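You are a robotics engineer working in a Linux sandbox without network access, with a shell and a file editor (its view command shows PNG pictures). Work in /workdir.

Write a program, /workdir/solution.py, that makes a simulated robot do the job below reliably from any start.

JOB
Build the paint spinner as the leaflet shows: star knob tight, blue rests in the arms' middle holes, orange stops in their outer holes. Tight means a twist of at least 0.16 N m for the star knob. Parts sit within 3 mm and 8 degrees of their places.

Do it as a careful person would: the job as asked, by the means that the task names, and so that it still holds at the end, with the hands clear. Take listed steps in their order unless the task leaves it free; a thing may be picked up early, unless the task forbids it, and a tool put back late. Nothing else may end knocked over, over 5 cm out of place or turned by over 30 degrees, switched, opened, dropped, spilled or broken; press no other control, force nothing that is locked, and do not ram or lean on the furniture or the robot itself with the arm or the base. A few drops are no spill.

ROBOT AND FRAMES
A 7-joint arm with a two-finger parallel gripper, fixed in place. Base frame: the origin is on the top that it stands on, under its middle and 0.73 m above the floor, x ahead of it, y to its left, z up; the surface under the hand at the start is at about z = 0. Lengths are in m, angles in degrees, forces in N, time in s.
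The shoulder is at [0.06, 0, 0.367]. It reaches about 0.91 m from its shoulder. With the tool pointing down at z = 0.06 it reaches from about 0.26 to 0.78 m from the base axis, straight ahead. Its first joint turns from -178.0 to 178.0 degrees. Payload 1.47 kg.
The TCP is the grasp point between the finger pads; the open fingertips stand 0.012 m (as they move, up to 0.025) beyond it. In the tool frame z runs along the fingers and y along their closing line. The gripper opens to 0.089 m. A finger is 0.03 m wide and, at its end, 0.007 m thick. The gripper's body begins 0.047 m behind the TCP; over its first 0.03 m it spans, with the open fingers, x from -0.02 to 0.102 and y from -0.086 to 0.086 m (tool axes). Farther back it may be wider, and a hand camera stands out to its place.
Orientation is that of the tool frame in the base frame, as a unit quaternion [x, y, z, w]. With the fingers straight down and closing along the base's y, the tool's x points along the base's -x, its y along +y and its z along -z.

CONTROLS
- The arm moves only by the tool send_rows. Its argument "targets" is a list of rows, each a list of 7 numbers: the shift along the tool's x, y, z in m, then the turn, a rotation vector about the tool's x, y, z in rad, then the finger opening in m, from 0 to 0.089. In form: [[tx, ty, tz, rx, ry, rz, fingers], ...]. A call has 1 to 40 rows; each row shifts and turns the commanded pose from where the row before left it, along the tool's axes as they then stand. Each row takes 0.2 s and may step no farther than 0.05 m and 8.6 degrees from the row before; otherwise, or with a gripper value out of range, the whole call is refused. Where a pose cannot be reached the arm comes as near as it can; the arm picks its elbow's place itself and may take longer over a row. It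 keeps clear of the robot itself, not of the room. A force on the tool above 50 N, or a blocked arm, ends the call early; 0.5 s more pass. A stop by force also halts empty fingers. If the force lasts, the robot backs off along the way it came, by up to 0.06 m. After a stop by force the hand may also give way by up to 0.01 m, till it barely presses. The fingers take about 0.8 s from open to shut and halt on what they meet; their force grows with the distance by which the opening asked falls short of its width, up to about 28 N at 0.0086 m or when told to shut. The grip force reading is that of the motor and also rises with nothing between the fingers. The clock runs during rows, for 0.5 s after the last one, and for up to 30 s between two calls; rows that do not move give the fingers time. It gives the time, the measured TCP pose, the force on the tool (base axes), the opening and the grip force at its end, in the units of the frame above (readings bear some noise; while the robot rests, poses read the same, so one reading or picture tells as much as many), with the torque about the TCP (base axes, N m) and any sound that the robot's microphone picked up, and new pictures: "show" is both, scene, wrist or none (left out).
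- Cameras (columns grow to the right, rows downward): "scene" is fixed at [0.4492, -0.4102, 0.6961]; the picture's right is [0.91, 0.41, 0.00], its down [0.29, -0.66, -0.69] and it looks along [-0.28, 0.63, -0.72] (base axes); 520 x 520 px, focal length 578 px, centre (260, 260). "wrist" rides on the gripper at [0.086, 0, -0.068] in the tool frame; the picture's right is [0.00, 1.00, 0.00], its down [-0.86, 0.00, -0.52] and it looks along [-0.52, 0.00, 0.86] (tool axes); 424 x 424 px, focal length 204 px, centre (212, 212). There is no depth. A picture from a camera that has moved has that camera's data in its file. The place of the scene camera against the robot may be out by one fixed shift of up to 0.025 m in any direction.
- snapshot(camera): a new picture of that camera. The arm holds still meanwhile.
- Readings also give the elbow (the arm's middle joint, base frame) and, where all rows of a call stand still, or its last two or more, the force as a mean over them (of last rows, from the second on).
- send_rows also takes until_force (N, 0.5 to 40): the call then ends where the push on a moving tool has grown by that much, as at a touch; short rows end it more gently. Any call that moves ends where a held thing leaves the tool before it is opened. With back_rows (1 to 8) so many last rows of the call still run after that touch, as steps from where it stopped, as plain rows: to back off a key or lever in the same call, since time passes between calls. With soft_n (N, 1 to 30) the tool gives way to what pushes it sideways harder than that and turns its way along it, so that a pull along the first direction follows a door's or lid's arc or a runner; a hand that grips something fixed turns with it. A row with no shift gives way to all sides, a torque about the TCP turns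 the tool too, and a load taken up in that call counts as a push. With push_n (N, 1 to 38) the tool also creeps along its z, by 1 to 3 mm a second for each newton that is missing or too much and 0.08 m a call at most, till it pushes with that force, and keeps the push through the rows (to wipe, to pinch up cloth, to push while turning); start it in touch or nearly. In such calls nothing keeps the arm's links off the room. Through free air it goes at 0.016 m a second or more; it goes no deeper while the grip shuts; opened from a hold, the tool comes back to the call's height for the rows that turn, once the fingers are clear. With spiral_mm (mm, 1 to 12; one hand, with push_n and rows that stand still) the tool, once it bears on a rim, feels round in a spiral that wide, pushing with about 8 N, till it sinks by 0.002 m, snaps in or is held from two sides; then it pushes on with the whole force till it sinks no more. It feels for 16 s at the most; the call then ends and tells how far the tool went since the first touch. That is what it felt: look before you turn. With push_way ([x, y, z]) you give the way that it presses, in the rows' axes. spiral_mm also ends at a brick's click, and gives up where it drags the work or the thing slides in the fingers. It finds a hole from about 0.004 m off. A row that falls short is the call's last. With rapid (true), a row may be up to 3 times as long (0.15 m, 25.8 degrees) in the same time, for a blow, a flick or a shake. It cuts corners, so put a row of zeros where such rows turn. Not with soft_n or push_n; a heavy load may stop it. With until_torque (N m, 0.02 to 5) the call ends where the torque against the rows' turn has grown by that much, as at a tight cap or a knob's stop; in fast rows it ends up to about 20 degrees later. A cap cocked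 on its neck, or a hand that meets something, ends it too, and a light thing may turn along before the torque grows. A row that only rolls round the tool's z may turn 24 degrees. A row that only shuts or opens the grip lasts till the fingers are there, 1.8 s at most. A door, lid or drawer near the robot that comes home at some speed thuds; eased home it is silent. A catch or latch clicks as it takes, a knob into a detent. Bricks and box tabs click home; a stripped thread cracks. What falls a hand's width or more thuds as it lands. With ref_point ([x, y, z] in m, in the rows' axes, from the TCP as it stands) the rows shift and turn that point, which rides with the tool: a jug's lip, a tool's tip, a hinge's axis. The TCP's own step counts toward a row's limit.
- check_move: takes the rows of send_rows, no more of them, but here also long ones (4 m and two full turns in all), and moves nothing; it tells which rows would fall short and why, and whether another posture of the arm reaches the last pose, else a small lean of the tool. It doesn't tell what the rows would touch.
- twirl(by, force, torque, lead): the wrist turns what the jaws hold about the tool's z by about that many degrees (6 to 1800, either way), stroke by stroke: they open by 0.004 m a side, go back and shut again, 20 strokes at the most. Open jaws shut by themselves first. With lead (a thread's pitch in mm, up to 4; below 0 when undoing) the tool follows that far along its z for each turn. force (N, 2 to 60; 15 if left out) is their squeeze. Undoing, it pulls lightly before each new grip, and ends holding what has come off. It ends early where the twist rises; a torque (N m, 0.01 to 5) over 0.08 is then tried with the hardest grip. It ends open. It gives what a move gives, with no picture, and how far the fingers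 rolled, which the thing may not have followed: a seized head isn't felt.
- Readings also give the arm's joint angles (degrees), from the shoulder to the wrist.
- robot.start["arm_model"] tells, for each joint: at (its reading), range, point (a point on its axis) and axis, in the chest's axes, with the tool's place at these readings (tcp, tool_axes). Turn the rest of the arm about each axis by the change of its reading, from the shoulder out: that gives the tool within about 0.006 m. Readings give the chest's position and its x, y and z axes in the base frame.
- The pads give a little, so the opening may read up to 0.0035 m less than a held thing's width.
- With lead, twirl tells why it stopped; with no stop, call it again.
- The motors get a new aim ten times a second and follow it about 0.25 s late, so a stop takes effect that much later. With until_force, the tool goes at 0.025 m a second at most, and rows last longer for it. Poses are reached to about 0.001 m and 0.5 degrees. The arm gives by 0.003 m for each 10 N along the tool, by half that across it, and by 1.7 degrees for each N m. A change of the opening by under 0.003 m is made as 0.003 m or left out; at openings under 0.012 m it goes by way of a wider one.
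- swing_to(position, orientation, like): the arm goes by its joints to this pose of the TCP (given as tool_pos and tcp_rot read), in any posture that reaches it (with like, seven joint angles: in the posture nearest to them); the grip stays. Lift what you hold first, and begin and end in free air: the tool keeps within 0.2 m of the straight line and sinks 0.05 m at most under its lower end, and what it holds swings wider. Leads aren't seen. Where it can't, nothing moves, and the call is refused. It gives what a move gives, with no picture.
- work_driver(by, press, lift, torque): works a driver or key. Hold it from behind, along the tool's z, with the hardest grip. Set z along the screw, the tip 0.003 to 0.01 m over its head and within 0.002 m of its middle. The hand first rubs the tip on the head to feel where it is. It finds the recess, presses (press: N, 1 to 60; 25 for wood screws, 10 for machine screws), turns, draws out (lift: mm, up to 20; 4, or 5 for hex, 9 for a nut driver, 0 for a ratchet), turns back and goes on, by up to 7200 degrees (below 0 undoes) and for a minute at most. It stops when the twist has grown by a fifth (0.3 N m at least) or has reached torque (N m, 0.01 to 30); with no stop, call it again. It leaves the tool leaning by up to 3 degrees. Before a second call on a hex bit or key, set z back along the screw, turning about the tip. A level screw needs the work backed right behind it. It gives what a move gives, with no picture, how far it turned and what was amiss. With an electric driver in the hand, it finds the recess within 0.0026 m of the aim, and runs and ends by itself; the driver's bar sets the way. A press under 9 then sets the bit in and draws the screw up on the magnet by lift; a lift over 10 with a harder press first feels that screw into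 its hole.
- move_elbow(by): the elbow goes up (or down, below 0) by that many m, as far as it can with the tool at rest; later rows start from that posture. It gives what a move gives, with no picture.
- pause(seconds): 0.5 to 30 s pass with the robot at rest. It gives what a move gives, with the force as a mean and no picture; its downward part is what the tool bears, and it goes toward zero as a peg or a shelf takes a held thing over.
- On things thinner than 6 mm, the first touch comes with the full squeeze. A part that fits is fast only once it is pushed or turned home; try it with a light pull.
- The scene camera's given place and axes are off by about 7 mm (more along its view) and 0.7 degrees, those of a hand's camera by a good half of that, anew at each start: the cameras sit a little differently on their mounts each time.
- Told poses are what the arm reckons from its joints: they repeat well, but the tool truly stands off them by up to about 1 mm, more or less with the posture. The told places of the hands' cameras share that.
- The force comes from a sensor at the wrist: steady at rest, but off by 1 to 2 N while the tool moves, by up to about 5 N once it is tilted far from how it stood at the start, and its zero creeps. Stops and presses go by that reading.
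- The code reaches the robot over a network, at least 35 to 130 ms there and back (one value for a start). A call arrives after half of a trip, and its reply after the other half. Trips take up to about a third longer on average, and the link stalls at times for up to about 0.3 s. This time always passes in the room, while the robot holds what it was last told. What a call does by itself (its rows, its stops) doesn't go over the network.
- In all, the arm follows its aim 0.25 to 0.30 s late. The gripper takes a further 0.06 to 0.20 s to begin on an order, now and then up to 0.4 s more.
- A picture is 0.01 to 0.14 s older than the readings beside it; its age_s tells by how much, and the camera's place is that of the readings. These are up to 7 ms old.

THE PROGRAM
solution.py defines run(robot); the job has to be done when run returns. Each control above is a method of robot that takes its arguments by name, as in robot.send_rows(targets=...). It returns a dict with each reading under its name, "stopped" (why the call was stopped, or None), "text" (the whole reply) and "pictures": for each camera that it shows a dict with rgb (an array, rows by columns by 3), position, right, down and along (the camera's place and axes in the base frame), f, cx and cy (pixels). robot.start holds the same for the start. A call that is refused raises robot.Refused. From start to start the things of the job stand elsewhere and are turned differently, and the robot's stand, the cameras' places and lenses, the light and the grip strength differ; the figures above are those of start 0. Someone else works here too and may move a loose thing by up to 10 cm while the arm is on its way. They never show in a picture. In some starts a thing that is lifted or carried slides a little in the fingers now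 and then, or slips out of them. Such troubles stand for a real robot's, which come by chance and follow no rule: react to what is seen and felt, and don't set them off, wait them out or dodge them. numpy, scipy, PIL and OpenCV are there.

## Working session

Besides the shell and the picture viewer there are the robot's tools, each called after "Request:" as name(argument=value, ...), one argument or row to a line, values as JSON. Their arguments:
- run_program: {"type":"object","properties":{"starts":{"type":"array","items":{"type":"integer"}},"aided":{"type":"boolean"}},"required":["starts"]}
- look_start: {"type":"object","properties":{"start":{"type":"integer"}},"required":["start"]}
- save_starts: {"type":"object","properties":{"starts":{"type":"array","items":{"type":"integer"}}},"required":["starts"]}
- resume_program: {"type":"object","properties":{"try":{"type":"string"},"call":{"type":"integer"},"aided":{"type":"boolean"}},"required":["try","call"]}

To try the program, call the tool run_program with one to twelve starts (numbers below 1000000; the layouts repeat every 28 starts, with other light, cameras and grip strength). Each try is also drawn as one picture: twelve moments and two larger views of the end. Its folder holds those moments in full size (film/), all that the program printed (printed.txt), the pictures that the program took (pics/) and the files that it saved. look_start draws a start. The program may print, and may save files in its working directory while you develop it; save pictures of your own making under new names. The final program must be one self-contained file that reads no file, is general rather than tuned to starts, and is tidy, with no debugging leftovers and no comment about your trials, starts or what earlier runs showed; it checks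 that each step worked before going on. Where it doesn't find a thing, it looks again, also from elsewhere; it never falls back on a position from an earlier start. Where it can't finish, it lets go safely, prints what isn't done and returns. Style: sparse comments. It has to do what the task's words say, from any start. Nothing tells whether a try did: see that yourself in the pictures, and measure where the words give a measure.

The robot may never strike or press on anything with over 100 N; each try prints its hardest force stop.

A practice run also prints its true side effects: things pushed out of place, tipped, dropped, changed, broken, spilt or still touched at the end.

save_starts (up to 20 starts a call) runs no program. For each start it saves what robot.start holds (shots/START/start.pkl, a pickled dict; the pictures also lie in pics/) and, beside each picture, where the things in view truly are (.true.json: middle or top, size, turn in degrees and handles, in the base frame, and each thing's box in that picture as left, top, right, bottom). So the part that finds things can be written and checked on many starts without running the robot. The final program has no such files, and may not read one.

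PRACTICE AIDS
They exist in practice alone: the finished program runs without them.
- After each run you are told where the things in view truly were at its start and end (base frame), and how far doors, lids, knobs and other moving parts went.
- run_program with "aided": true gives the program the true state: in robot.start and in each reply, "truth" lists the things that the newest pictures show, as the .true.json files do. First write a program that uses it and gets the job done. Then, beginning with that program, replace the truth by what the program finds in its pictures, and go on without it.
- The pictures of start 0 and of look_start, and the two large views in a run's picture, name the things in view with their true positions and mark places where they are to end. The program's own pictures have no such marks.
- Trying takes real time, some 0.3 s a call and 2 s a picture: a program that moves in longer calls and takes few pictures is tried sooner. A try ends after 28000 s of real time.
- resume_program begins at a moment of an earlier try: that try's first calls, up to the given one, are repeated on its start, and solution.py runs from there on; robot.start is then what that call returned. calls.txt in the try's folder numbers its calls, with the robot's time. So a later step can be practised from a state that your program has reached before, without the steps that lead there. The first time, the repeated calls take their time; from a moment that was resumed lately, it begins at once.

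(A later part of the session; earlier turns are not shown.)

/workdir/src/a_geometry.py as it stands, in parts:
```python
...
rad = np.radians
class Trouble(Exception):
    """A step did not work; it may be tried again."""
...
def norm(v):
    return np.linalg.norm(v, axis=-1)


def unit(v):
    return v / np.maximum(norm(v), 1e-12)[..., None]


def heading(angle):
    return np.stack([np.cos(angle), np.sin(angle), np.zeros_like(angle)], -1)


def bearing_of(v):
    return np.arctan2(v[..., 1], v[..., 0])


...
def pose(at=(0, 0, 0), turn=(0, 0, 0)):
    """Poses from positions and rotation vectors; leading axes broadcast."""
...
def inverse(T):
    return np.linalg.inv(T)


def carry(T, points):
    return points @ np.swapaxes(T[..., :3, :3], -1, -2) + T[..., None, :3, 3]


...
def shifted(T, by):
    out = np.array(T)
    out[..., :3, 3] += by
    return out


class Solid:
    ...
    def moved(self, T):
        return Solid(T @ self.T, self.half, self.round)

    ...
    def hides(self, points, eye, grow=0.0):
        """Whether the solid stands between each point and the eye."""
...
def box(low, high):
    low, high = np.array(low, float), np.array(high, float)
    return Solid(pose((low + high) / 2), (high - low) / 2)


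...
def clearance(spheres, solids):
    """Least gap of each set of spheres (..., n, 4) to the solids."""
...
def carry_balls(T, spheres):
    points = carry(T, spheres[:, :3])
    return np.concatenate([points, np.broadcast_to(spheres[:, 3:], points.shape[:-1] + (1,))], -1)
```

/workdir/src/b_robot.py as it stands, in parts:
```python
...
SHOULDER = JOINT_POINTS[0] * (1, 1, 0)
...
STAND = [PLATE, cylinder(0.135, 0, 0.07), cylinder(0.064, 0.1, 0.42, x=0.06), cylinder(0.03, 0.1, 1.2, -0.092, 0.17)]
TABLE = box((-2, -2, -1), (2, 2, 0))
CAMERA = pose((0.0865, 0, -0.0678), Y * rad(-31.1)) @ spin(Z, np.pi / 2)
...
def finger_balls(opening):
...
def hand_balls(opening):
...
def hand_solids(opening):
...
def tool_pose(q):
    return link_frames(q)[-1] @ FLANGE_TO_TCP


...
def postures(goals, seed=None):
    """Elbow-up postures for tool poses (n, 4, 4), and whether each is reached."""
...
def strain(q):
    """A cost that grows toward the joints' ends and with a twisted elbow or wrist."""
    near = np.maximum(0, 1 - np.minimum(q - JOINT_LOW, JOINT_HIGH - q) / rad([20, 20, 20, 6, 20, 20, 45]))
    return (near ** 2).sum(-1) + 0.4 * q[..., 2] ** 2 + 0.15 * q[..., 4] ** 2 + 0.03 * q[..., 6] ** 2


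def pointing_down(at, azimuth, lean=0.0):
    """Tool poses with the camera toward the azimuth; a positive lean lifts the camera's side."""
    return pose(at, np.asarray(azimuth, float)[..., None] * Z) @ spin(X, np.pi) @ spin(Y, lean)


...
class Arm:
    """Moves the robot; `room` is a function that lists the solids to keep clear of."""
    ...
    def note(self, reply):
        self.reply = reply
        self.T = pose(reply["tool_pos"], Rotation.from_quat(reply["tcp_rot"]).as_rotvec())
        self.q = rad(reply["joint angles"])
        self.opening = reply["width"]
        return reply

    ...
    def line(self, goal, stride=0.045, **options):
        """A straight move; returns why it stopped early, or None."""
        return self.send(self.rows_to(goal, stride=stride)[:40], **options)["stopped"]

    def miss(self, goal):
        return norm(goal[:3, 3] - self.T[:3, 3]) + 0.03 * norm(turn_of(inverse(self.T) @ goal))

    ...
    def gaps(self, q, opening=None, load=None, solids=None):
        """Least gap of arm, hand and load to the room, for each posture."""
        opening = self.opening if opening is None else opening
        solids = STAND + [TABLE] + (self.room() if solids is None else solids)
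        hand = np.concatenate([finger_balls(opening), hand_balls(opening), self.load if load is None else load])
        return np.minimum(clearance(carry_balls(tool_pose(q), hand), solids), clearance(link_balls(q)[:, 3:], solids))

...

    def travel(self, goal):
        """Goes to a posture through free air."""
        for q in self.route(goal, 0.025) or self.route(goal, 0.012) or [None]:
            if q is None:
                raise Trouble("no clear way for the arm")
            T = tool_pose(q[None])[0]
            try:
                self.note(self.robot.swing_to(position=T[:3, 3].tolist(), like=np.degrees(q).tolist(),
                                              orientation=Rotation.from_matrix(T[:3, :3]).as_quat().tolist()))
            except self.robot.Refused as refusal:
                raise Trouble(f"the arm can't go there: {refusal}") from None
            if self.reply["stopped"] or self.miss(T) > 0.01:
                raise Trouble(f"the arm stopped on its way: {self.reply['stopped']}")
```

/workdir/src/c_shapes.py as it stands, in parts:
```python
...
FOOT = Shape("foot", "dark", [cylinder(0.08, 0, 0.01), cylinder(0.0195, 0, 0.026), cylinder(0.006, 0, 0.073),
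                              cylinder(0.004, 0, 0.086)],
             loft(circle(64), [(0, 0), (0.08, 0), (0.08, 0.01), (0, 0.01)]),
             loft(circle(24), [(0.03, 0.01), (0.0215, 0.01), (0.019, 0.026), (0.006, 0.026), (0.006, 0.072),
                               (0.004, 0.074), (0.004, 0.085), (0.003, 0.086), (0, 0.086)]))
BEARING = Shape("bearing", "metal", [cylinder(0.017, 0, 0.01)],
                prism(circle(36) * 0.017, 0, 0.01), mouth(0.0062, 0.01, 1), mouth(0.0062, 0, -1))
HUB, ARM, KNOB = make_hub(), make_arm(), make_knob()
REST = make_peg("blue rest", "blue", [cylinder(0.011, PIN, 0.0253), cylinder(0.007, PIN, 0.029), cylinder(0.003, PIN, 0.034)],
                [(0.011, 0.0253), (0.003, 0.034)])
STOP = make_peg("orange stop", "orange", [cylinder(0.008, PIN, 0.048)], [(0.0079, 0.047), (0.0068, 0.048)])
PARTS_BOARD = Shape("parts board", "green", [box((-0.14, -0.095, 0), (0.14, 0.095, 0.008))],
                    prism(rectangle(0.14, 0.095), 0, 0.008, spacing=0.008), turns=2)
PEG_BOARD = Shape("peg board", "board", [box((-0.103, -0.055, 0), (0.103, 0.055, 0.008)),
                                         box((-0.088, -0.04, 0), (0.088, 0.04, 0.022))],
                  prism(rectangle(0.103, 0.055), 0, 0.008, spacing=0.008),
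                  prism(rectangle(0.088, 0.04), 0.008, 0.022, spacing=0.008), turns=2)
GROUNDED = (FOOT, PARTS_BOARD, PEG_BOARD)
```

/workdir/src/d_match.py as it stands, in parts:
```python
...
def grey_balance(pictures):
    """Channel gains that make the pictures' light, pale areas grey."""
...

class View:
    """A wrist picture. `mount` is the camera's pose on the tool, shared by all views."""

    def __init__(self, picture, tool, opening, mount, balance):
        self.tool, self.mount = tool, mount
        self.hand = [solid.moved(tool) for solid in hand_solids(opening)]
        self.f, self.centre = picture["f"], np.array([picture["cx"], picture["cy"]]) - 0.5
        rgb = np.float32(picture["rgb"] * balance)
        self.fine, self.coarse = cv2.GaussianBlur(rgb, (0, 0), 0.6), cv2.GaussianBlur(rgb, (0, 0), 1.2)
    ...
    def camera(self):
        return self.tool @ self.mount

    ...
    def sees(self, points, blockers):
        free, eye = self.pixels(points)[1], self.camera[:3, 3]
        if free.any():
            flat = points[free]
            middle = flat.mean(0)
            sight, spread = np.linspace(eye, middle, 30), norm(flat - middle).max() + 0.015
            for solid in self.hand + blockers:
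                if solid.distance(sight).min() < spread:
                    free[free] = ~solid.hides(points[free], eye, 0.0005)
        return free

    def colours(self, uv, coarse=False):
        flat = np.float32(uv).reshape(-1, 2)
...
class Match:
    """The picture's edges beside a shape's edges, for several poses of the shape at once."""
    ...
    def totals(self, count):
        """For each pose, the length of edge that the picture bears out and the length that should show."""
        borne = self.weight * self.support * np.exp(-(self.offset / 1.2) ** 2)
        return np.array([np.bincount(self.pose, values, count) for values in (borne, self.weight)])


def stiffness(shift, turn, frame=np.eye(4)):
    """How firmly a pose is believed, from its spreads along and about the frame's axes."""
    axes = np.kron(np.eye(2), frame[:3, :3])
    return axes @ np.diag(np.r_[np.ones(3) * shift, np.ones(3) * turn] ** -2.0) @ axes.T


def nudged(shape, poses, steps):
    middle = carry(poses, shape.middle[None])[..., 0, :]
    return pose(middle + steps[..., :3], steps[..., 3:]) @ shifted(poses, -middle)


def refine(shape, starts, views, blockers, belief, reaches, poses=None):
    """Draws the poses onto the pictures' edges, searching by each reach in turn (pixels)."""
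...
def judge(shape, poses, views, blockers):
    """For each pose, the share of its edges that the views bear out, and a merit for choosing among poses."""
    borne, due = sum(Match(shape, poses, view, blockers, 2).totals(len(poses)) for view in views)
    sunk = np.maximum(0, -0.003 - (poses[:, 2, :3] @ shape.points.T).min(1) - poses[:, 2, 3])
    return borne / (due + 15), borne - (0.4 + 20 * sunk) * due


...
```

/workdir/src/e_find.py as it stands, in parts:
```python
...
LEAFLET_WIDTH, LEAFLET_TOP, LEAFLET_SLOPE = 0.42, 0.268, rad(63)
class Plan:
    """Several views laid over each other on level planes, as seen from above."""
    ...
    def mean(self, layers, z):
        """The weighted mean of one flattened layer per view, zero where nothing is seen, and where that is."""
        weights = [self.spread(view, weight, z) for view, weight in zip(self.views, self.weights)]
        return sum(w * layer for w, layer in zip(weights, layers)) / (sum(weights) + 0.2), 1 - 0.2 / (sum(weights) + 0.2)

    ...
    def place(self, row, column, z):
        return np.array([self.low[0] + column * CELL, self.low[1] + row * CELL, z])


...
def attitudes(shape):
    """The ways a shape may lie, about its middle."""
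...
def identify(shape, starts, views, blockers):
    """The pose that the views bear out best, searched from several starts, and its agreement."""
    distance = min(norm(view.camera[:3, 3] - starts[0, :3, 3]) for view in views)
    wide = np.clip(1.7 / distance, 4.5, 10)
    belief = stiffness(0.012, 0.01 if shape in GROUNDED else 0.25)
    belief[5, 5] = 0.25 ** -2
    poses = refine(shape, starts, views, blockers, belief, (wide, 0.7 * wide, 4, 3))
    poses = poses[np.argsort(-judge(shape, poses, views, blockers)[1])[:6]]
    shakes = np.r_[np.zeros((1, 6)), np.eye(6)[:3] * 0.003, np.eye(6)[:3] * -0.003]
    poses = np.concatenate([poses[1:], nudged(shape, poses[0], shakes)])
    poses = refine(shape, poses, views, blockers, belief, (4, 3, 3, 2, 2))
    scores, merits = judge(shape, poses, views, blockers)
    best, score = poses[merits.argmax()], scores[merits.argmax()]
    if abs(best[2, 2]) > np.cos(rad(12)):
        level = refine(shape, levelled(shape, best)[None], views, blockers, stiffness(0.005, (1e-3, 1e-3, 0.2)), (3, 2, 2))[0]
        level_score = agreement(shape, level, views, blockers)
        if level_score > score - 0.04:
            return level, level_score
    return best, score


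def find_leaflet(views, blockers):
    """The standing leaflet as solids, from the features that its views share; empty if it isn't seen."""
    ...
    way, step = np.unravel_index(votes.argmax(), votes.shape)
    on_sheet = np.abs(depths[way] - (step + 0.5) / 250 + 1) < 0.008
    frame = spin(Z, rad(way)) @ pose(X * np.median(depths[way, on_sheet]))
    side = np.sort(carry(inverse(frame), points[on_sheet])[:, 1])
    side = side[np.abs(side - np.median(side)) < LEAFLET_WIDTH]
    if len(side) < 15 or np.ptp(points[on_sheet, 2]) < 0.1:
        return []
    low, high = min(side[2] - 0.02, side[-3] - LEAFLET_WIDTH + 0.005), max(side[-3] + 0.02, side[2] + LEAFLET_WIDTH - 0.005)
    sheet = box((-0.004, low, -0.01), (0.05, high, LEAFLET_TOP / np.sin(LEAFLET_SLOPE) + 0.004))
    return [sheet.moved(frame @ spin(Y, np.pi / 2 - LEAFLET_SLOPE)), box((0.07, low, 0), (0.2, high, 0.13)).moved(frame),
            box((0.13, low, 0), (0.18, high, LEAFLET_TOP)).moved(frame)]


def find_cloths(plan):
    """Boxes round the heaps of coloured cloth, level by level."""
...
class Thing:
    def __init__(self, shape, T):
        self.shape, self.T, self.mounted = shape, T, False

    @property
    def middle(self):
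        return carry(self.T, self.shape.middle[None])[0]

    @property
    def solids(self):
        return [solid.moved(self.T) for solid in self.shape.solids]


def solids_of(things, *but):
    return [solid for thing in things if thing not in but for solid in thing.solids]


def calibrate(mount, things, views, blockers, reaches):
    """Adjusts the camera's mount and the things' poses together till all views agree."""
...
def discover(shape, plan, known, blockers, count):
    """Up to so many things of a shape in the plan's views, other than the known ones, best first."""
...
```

View /workdir/pics/m.png

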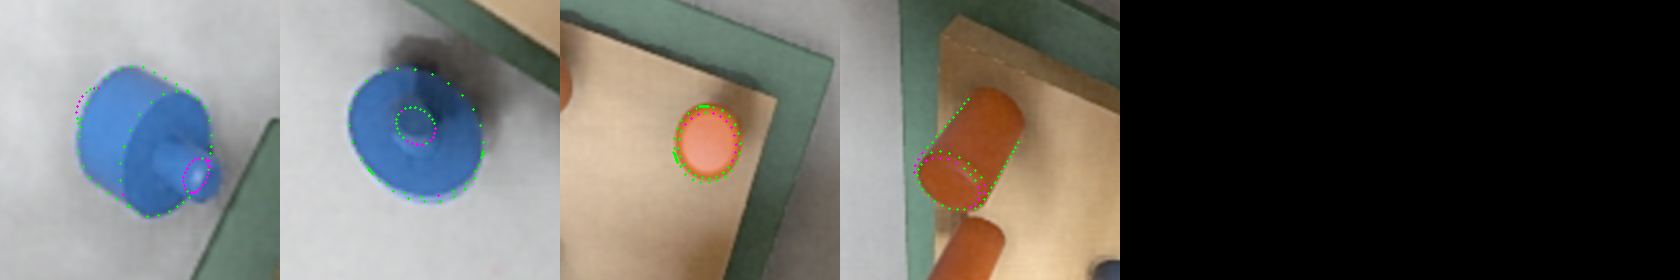

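```bash
cd /workdir && python3 - <<'E'
s=open('src/d_match.py').read()
a=s.index("class View"); b=s.index("    @property\n    def camera")
s=s[:a]+'''class Sight:
    """What the wrist camera can see from a tool pose. `mount` is its pose on the tool, shared by all sights."""

    def __init__(self, picture, tool, opening, mount):
        self.tool, self.mount = tool, mount
        self.hand = [solid.moved(tool) for solid in hand_solids(opening)]
        self.f, self.centre = picture["f"], np.array([picture["cx"], picture["cy"]]) - 0.5

'''+s[b:]
s=s.replace('''                    free[free] = ~solid.hides(points[free], eye, 0.0005)
        return free

''','''                    free[free] = ~solid.hides(points[free], eye, 0.0003 if solid in self.hand else -0.0012)
        return free


class View(Sight):
    def __init__(self, picture, tool, opening, mount, balance):
        super().__init__(picture, tool, opening, mount)
        rgb = np.float32(picture["rgb"] * balance)
        self.fine, self.coarse = cv2.GaussianBlur(rgb, (0, 0), 0.6), cv2.GaussianBlur(rgb, (0, 0), 1.2)

''')
open('src/d_match.py','w').write(s)

s=open('src/e_find.py').read()
s=s.replace('''    def __init__(self, shape, T):
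        self.shape, self.T, self.mounted = shape, T, False
''','''    """A thing on the table; once it is mounted, `base` is the thing that it rides on."""

    def __init__(self, shape, T):
        self.shape, self.T, self.base = shape, T, None
''')
s=s.replace('''    poses = np.concatenate([poses[1:], nudged(shape, poses[0], shakes)])
''','''    if shape not in GROUNDED:
        shakes = np.r_[shakes, [np.r_[poses[0, :3, 2] * rise, poses[0, :3, 0] * np.pi] for rise in (-0.003, 0, 0.003)]]
    poses = np.concatenate([poses[1:], nudged(shape, poses[0], shakes)])
''')
s=s.replace('''    if abs(best[2, 2]) > np.cos(rad(12)):''','''    if shape is BEARING and best[2, 2] < 0:
        best = nudged(shape, best, np.r_[0, 0, 0, best[:3, 0] * np.pi])
    if abs(best[2, 2]) > np.cos(rad(12)):''')
s=s.replace('box((-0.004, low, -0.01), (0.05, high, LEAFLET_TOP / np.sin(LEAFLET_SLOPE) + 0.004))','box((-0.007, low, -0.01), (0.05, high, LEAFLET_TOP / np.sin(LEAFLET_SLOPE) + 0.004))')
open('src/e_find.py','w').write(s)
E
cat > src/f_bench.py <<'E'
# ---------------------------------------------------------------- keeping track of the table

STOCK = {FOOT: 1, PARTS_BOARD: 1, PEG_BOARD: 1, ARM: 2, HUB: 1, REST: 4, STOP: 4, KNOB: 1, BEARING: 1}
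UNSEEN = [box((-2, -2, 0), (2, 2, 0.275))]


class Moved(Trouble):
    """The table is no longer as it was last seen."""


class Bench:
    """What is known of the things on the table, and the looking that keeps it true."""

    def __init__(self, robot):
        self.robot, self.arm = robot, Arm(robot, self.room)
        self.lens, self.mount, self.balance = robot.start["pictures"]["wrist"], CAMERA.copy(), None
        self.things, self.leaflet, self.cloths = [], UNSEEN, []
        self.held, self.grip = None, np.eye(4)
        self.surveys = 0

    def room(self, *but):
        return self.leaflet + self.cloths + solids_of(self.things, self.held, *but)

    def blockers(self, *but):
        return STAND + self.leaflet + solids_of(self.things, *but)

    def all(self, shape):
        return [thing for thing in self.things if thing.shape is shape]

    def mounted(self, *shapes):
        return [thing for thing in self.things if thing.base and (thing.shape in shapes or not shapes)]

    @property
    def foot(self):
        if not self.all(FOOT):
            raise Moved("the foot is not to be seen")
        return self.all(FOOT)[0]

    def move(self, thing, T):
        """Notes a thing's new pose; what rides on it goes along."""
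        for rider in self.things:
            if rider.base is thing:
                self.move(rider, T @ inverse(thing.T) @ rider.T)
        thing.T = T

    def shoot(self):
        if self.held:
            self.held.T = self.arm.T @ self.grip
        return self.robot.snapshot(camera="wrist")["pictures"]["wrist"], self.arm.T, self.arm.opening

    def view(self):
        return View(*self.shoot(), self.mount, self.balance)

    def look_at(self, thing, earlier=(), distance=0.17):
        """Takes a picture of a thing, from another side than the earlier ones."""
        target, axis = thing.middle, thing.T[:3, 2]
        probes = carry(thing.T, thing.shape.points[::len(thing.shape.points) // 24]) * (1, 1, 0) + Z * target[2] * 1.4
        turn, lean, u, v, far = np.array(list(itertools.product(
            rad(np.arange(-160, 161, 40)), (0, -0.3, 0.35), (0, -0.45, 0.45), (-0.4, -0.05), (1, 1.3, 1.7)))).T
        tools = pointing_down((0, 0, 0), bearing_of(target - SHOULDER) + turn, lean)
        cameras = tools @ self.mount
        rays = np.einsum("nij,nj->ni", cameras[:, :3, :3], unit(np.c_[u, v, np.ones_like(u)]))
        tools = shifted(tools, target - (distance * far)[:, None] * rays - cameras[:, :3, 3])
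        slant = np.arccos(-rays[:, 2])
        cost = 3 * (far - 1) + np.abs(u) + 4 * np.abs(slant - rad(28))
        for view in earlier:
            cost += 6 * np.maximum(0, rad(48) - np.arccos(np.clip(rays @ unit(target - view.camera[:3, 3]), -1, 1)))
        if abs(axis[2]) < 0.9:
            cost += 3 * np.abs(rays @ axis)
        hand = np.concatenate([finger_balls(self.arm.opening), hand_balls(self.arm.opening), self.arm.load])
        clear = np.flatnonzero(clearance(carry_balls(tools, hand), STAND + [TABLE] + self.room()) > 0.022)
        order = clear[np.argsort(cost[clear])][:160]
        q, reached = postures(tools[order])
        cost = np.where(reached & (self.arm.gaps(q) > 0.02), cost[order] + strain(q) + 0.3 * norm(q - self.arm.q), np.inf)
        best, blockers = np.argsort(cost)[:40], self.blockers(thing, self.held, *self.mounted())
        for i in best:
            sight = Sight(self.lens, tools[order[i]], self.arm.opening, self.mount)
            sight.hand += [solid.moved(sight.tool @ self.grip) for solid in self.held.shape.solids] if self.held else []
            cost[i] += 8 * (1 - sight.sees(probes, blockers).mean())
        for i in best[np.argsort(cost[best])][:6]:
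            if np.isfinite(cost[i]) and self.arm.travel(q[i]):
                return self.view()
        raise Trouble(f"no place to look at the {thing.shape.name} from")

    def look_round(self, thing, count, distance):
        views = []
        for _ in range(count):
            views.append(self.look_at(thing, views, distance))
        return views

    def survey(self):
        """Pictures of the whole table from above; each survey takes them from other places."""
        reach, lean, shift = ((0.39, 20, 0), (0.33, 5, 15), (0.48, 25, -12))[self.surveys % 3]
        self.surveys += 1
        azimuths, shots = rad(np.arange(-105, 106, 30) + shift), []
        for azimuth in azimuths[::-1] if self.arm.q[0] > 0 else azimuths:
            q, reached = postures(pointing_down(SHOULDER + reach * heading(azimuth) + Z * 0.35, azimuth, rad(lean))[None])
            if reached[0] and self.arm.gaps(q)[0] > 0.03 and self.arm.travel(q[0]):
                shots.append(self.shoot())
        if not shots:
            raise Trouble("no place to look at the table from")
        if self.balance is None:
            self.balance = grey_balance([picture for picture, _, _ in shots])
        return [View(*shot, self.mount, self.balance) for shot in shots]

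    def take_stock(self):
        """Finds everything anew but for what is mounted."""
        first, views = self.leaflet is UNSEEN, self.survey()
        while self.leaflet is UNSEEN:
            self.leaflet = find_leaflet(views, STAND) or (UNSEEN if self.surveys % 3 else [])
            views += self.survey() if self.leaflet is UNSEEN else []
        plan = Plan(views, STAND + self.leaflet)
        self.cloths = find_cloths(plan)
        self.things = [thing for thing in self.things if thing.base or (thing.shape is FOOT and self.mounted())]
        if self.mounted():
            self.find_foot(plan)
        for shape, count in STOCK.items():
            if first and shape is HUB:
                calibrate(self.mount, self.things, views, STAND + self.leaflet, (8, 8, 6, 5, 4, 4, 3, 3, 2, 2))
                plan = Plan(views, STAND + self.leaflet)
            if len(self.all(shape)) < count:
                self.things += discover(shape, plan, self.things, STAND + self.leaflet, count - len(self.all(shape)))
        return views

    def learn_camera(self, survey):
        """Finds how the camera truly sits on the hand, from close views of the arms and the foot."""
        views = []
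        for thing, count in [(arm, 3) for arm in self.all(ARM)] + [(self.foot, 2)]:
            for _ in range(count):
                views.append(self.look_at(thing, views[-2:], 0.2))
            T, score = self.identify(thing, views[-count:])
            thing.T = T if score > 0.35 else thing.T
        calibrate(self.mount, self.things, survey + views, STAND + self.leaflet, (4, 3, 3, 2, 2, 1.5, 1.5))
        self.leaflet = find_leaflet(survey, STAND) or self.leaflet

    def identify(self, thing, views):
        shape = thing.shape
        at = pose(thing.middle, Z * bearing_of(thing.T[:3, 0]))
        return identify(shape, at @ attitudes(shape) @ pose(-shape.middle), views, self.blockers(thing))

    def bears_out(self, thing, T, views, least):
        """Whether each view that shows enough of a thing agrees with the pose; None if none shows enough."""
        borne, due = np.array([Match(thing.shape, T[None], view, self.blockers(thing), 2).totals(1)[:, 0] for view in views]).T
        return bool(np.all((borne > least * due)[due > 25])) if due.max() > 25 else None

    def locate(self, thing):
        """Measures a loose thing's pose from close by, and its neighbours' with it."""
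        distance, views = 0.21 if thing.shape is ARM else 0.16, []
        for count in range(1, 5):
            views.append(self.look_at(thing, views, distance))
            if count == 1:
                continue
            T, score = self.identify(thing, views[-3:])
            if score > 0.3:
                thing.T = T
            sure = score > (0.5, 0.42, 0.34)[count - 2] and self.bears_out(thing, T, views[-3:], 0.22)
            if sure and (count > 2 or abs(T[2, 2]) > 0.999):
                return self.check_neighbours(thing, views[-3:])
            if score < 0.2:
                break
        raise Moved(f"the {thing.shape.name} is not where it was")

    def check_neighbours(self, thing, views):
        for other in self.things:
            gap = min(solid.distance(thing.middle) for solid in other.solids)
            if other is not thing and other.shape is not FOOT and not other.base and gap < 0.09:
                belief = stiffness(0.002, (0.003, 0.003, 0.02) if other.shape in GROUNDED else 0.03)
                T = refine(other.shape, other.T[None], views, self.blockers(other), belief, (4, 3, 2))[0]
                if self.bears_out(other, T, views, 0.25):
                    other.T = T

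    def confirm(self, thing):
        """Checks with one more picture that a thing is still in its place."""
        view = self.view()
        belief = stiffness(0.0008, (0.004, 0.004, 0.01))
        T = refine(thing.shape, thing.T[None], [view], self.blockers(thing), belief, (3, 2, 2))[0]
        if self.bears_out(thing, T, [view], 0.2) is False or norm(T[:3, 3] - thing.T[:3, 3]) > 0.0025:
            raise Trouble(f"the {thing.shape.name} has shifted")
        self.move(thing, T)

    def find_foot(self, plan):
        for found in discover(FOOT, plan, [], STAND + self.leaflet, 1):
            self.move(self.foot, pose(found.T[:3, 3]))
            self.follow_spinner(plan.views, 0.002)

    def follow_spinner(self, views, spread):
        """Fits the foot, and the rotor's turn and tilt, to fresh views; tells whether they bear it out."""
        foot = self.foot
        start = pose(foot.T[:3, 3])
        T = refine(FOOT, start[None], views, self.blockers(foot), stiffness(spread, 1e-3), (5, 4, 3, 2, 2))[0]
        if self.bears_out(foot, T, views[-1:], 0.15) is False:
            return False
        self.move(foot, pose(T[:3, 3] - start[:3, 3]) @ foot.T)
        rotor = self.mounted(ARM) or self.mounted(HUB)
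        for thing in rotor:
            shape, blockers = thing.shape, self.blockers(thing, *(rotor if thing is rotor[0] else []), *self.mounted(REST, STOP))
            middle = foot.T[:3, 3] + Z * (SEAT[shape] + shape.height / 2)
            start, belief = shifted(thing.T, middle - thing.middle), stiffness(0.0006, (0.025, 0.025, 0.1))
            for turns in ([0], rad(np.arange(-45, 46, 3 if shape is ARM else 10))):
                starts = nudged(shape, start, np.outer(turns, np.eye(6)[5]))
                poses = refine(shape, starts, views, blockers, belief, (6, 4, 3, 2, 2))
                scores, merits = judge(shape, poses, views, blockers)
                if scores[merits.argmax()] > (0.45 if shape is ARM else 1):
                    break
            if scores[merits.argmax()] > 0.25:
                self.turn_rotor(thing, poses[merits.argmax()])
            elif self.bears_out(thing, start, views, 0.25) is False and thing is rotor[0]:
                return False
        return True

    def turn_rotor(self, thing, T):
        if thing is (self.mounted(ARM) + [None])[0]:
            self.move(thing.base, T @ inverse(thing.T) @ thing.base.T)
        else:
            self.move(thing, T)

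    def measure_spinner(self):
        """Looks at the foot and what is on it from two sides; returns the views."""
        for distance in (0.2, 0.22, 0.3):
            views = self.look_round(Thing(FOOT, self.foot.T), 2, distance)
            if self.follow_spinner(views, 0.003) and self.bears_out(self.foot, self.foot.T, views, 0.15):
                return views
            centre = self.foot.T[:2, 3]
            self.find_foot(Plan(views[-1:], STAND + self.leaflet, centre - 0.25, centre + 0.25))
        raise Moved("the foot is not where it was")


E
python3 - <<'E'
s=open('/workdir/src/b_robot.py').read()
a=s.index("    def travel(self, goal):")
s=s[:a]+'''    def travel(self, goal):
        """Goes to a posture through free air; tells whether there was a way."""
        route = self.route(goal, 0.025) or self.route(goal, 0.012)
        for q in route or []:
            T = tool_pose(q[None])[0]
            try:
                self.note(self.robot.swing_to(position=T[:3, 3].tolist(), like=np.degrees(q).tolist(),
                                              orientation=Rotation.from_matrix(T[:3, :3]).as_quat().tolist()))
            except self.robot.Refused:
                return False
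            if self.reply["stopped"] or self.miss(T) > 0.01:
                raise Trouble(f"the arm stopped on its way: {self.reply['stopped']}")
        return bool(route)

    def go(self, goal, stride=0.03):
        """A short straight move through free air that must arrive."""
        stopped = self.line(goal, stride)
        if stopped or self.miss(goal) > 0.004:
            raise Trouble(f"the arm fell short: {stopped}")

    def settle(self, goal):
        for _ in range(4):
            if self.miss(goal) > 0.0004:
                self.go(goal)

    def feel(self, goal, stride, force):
        """A slow straight move that ends at a touch; tells whether it touched."""
        while norm(goal[:3, 3] - self.T[:3, 3]) > 39 * stride:
            if self.line(shifted(self.T, unit(goal[:3, 3] - self.T[:3, 3]) * 30 * stride), stride, until_force=force):
                return True
        return bool(self.line(goal, stride, until_force=force))


'''
open('/workdir/src/b_robot.py','w').write(s)
s=open('/workdir/src/c_shapes.py').read().rstrip()+'''
STUD_TOP = 0.086
SEAT = {BEARING: 0.026, HUB: 0.036, ARM: 0.058, KNOB: 0.073, REST: 0.06, STOP: 0.06}  # the underside's height, mounted


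'''
open('/workdir/src/c_shapes.py','w').write(s)
E
```

```text
(no output)
```

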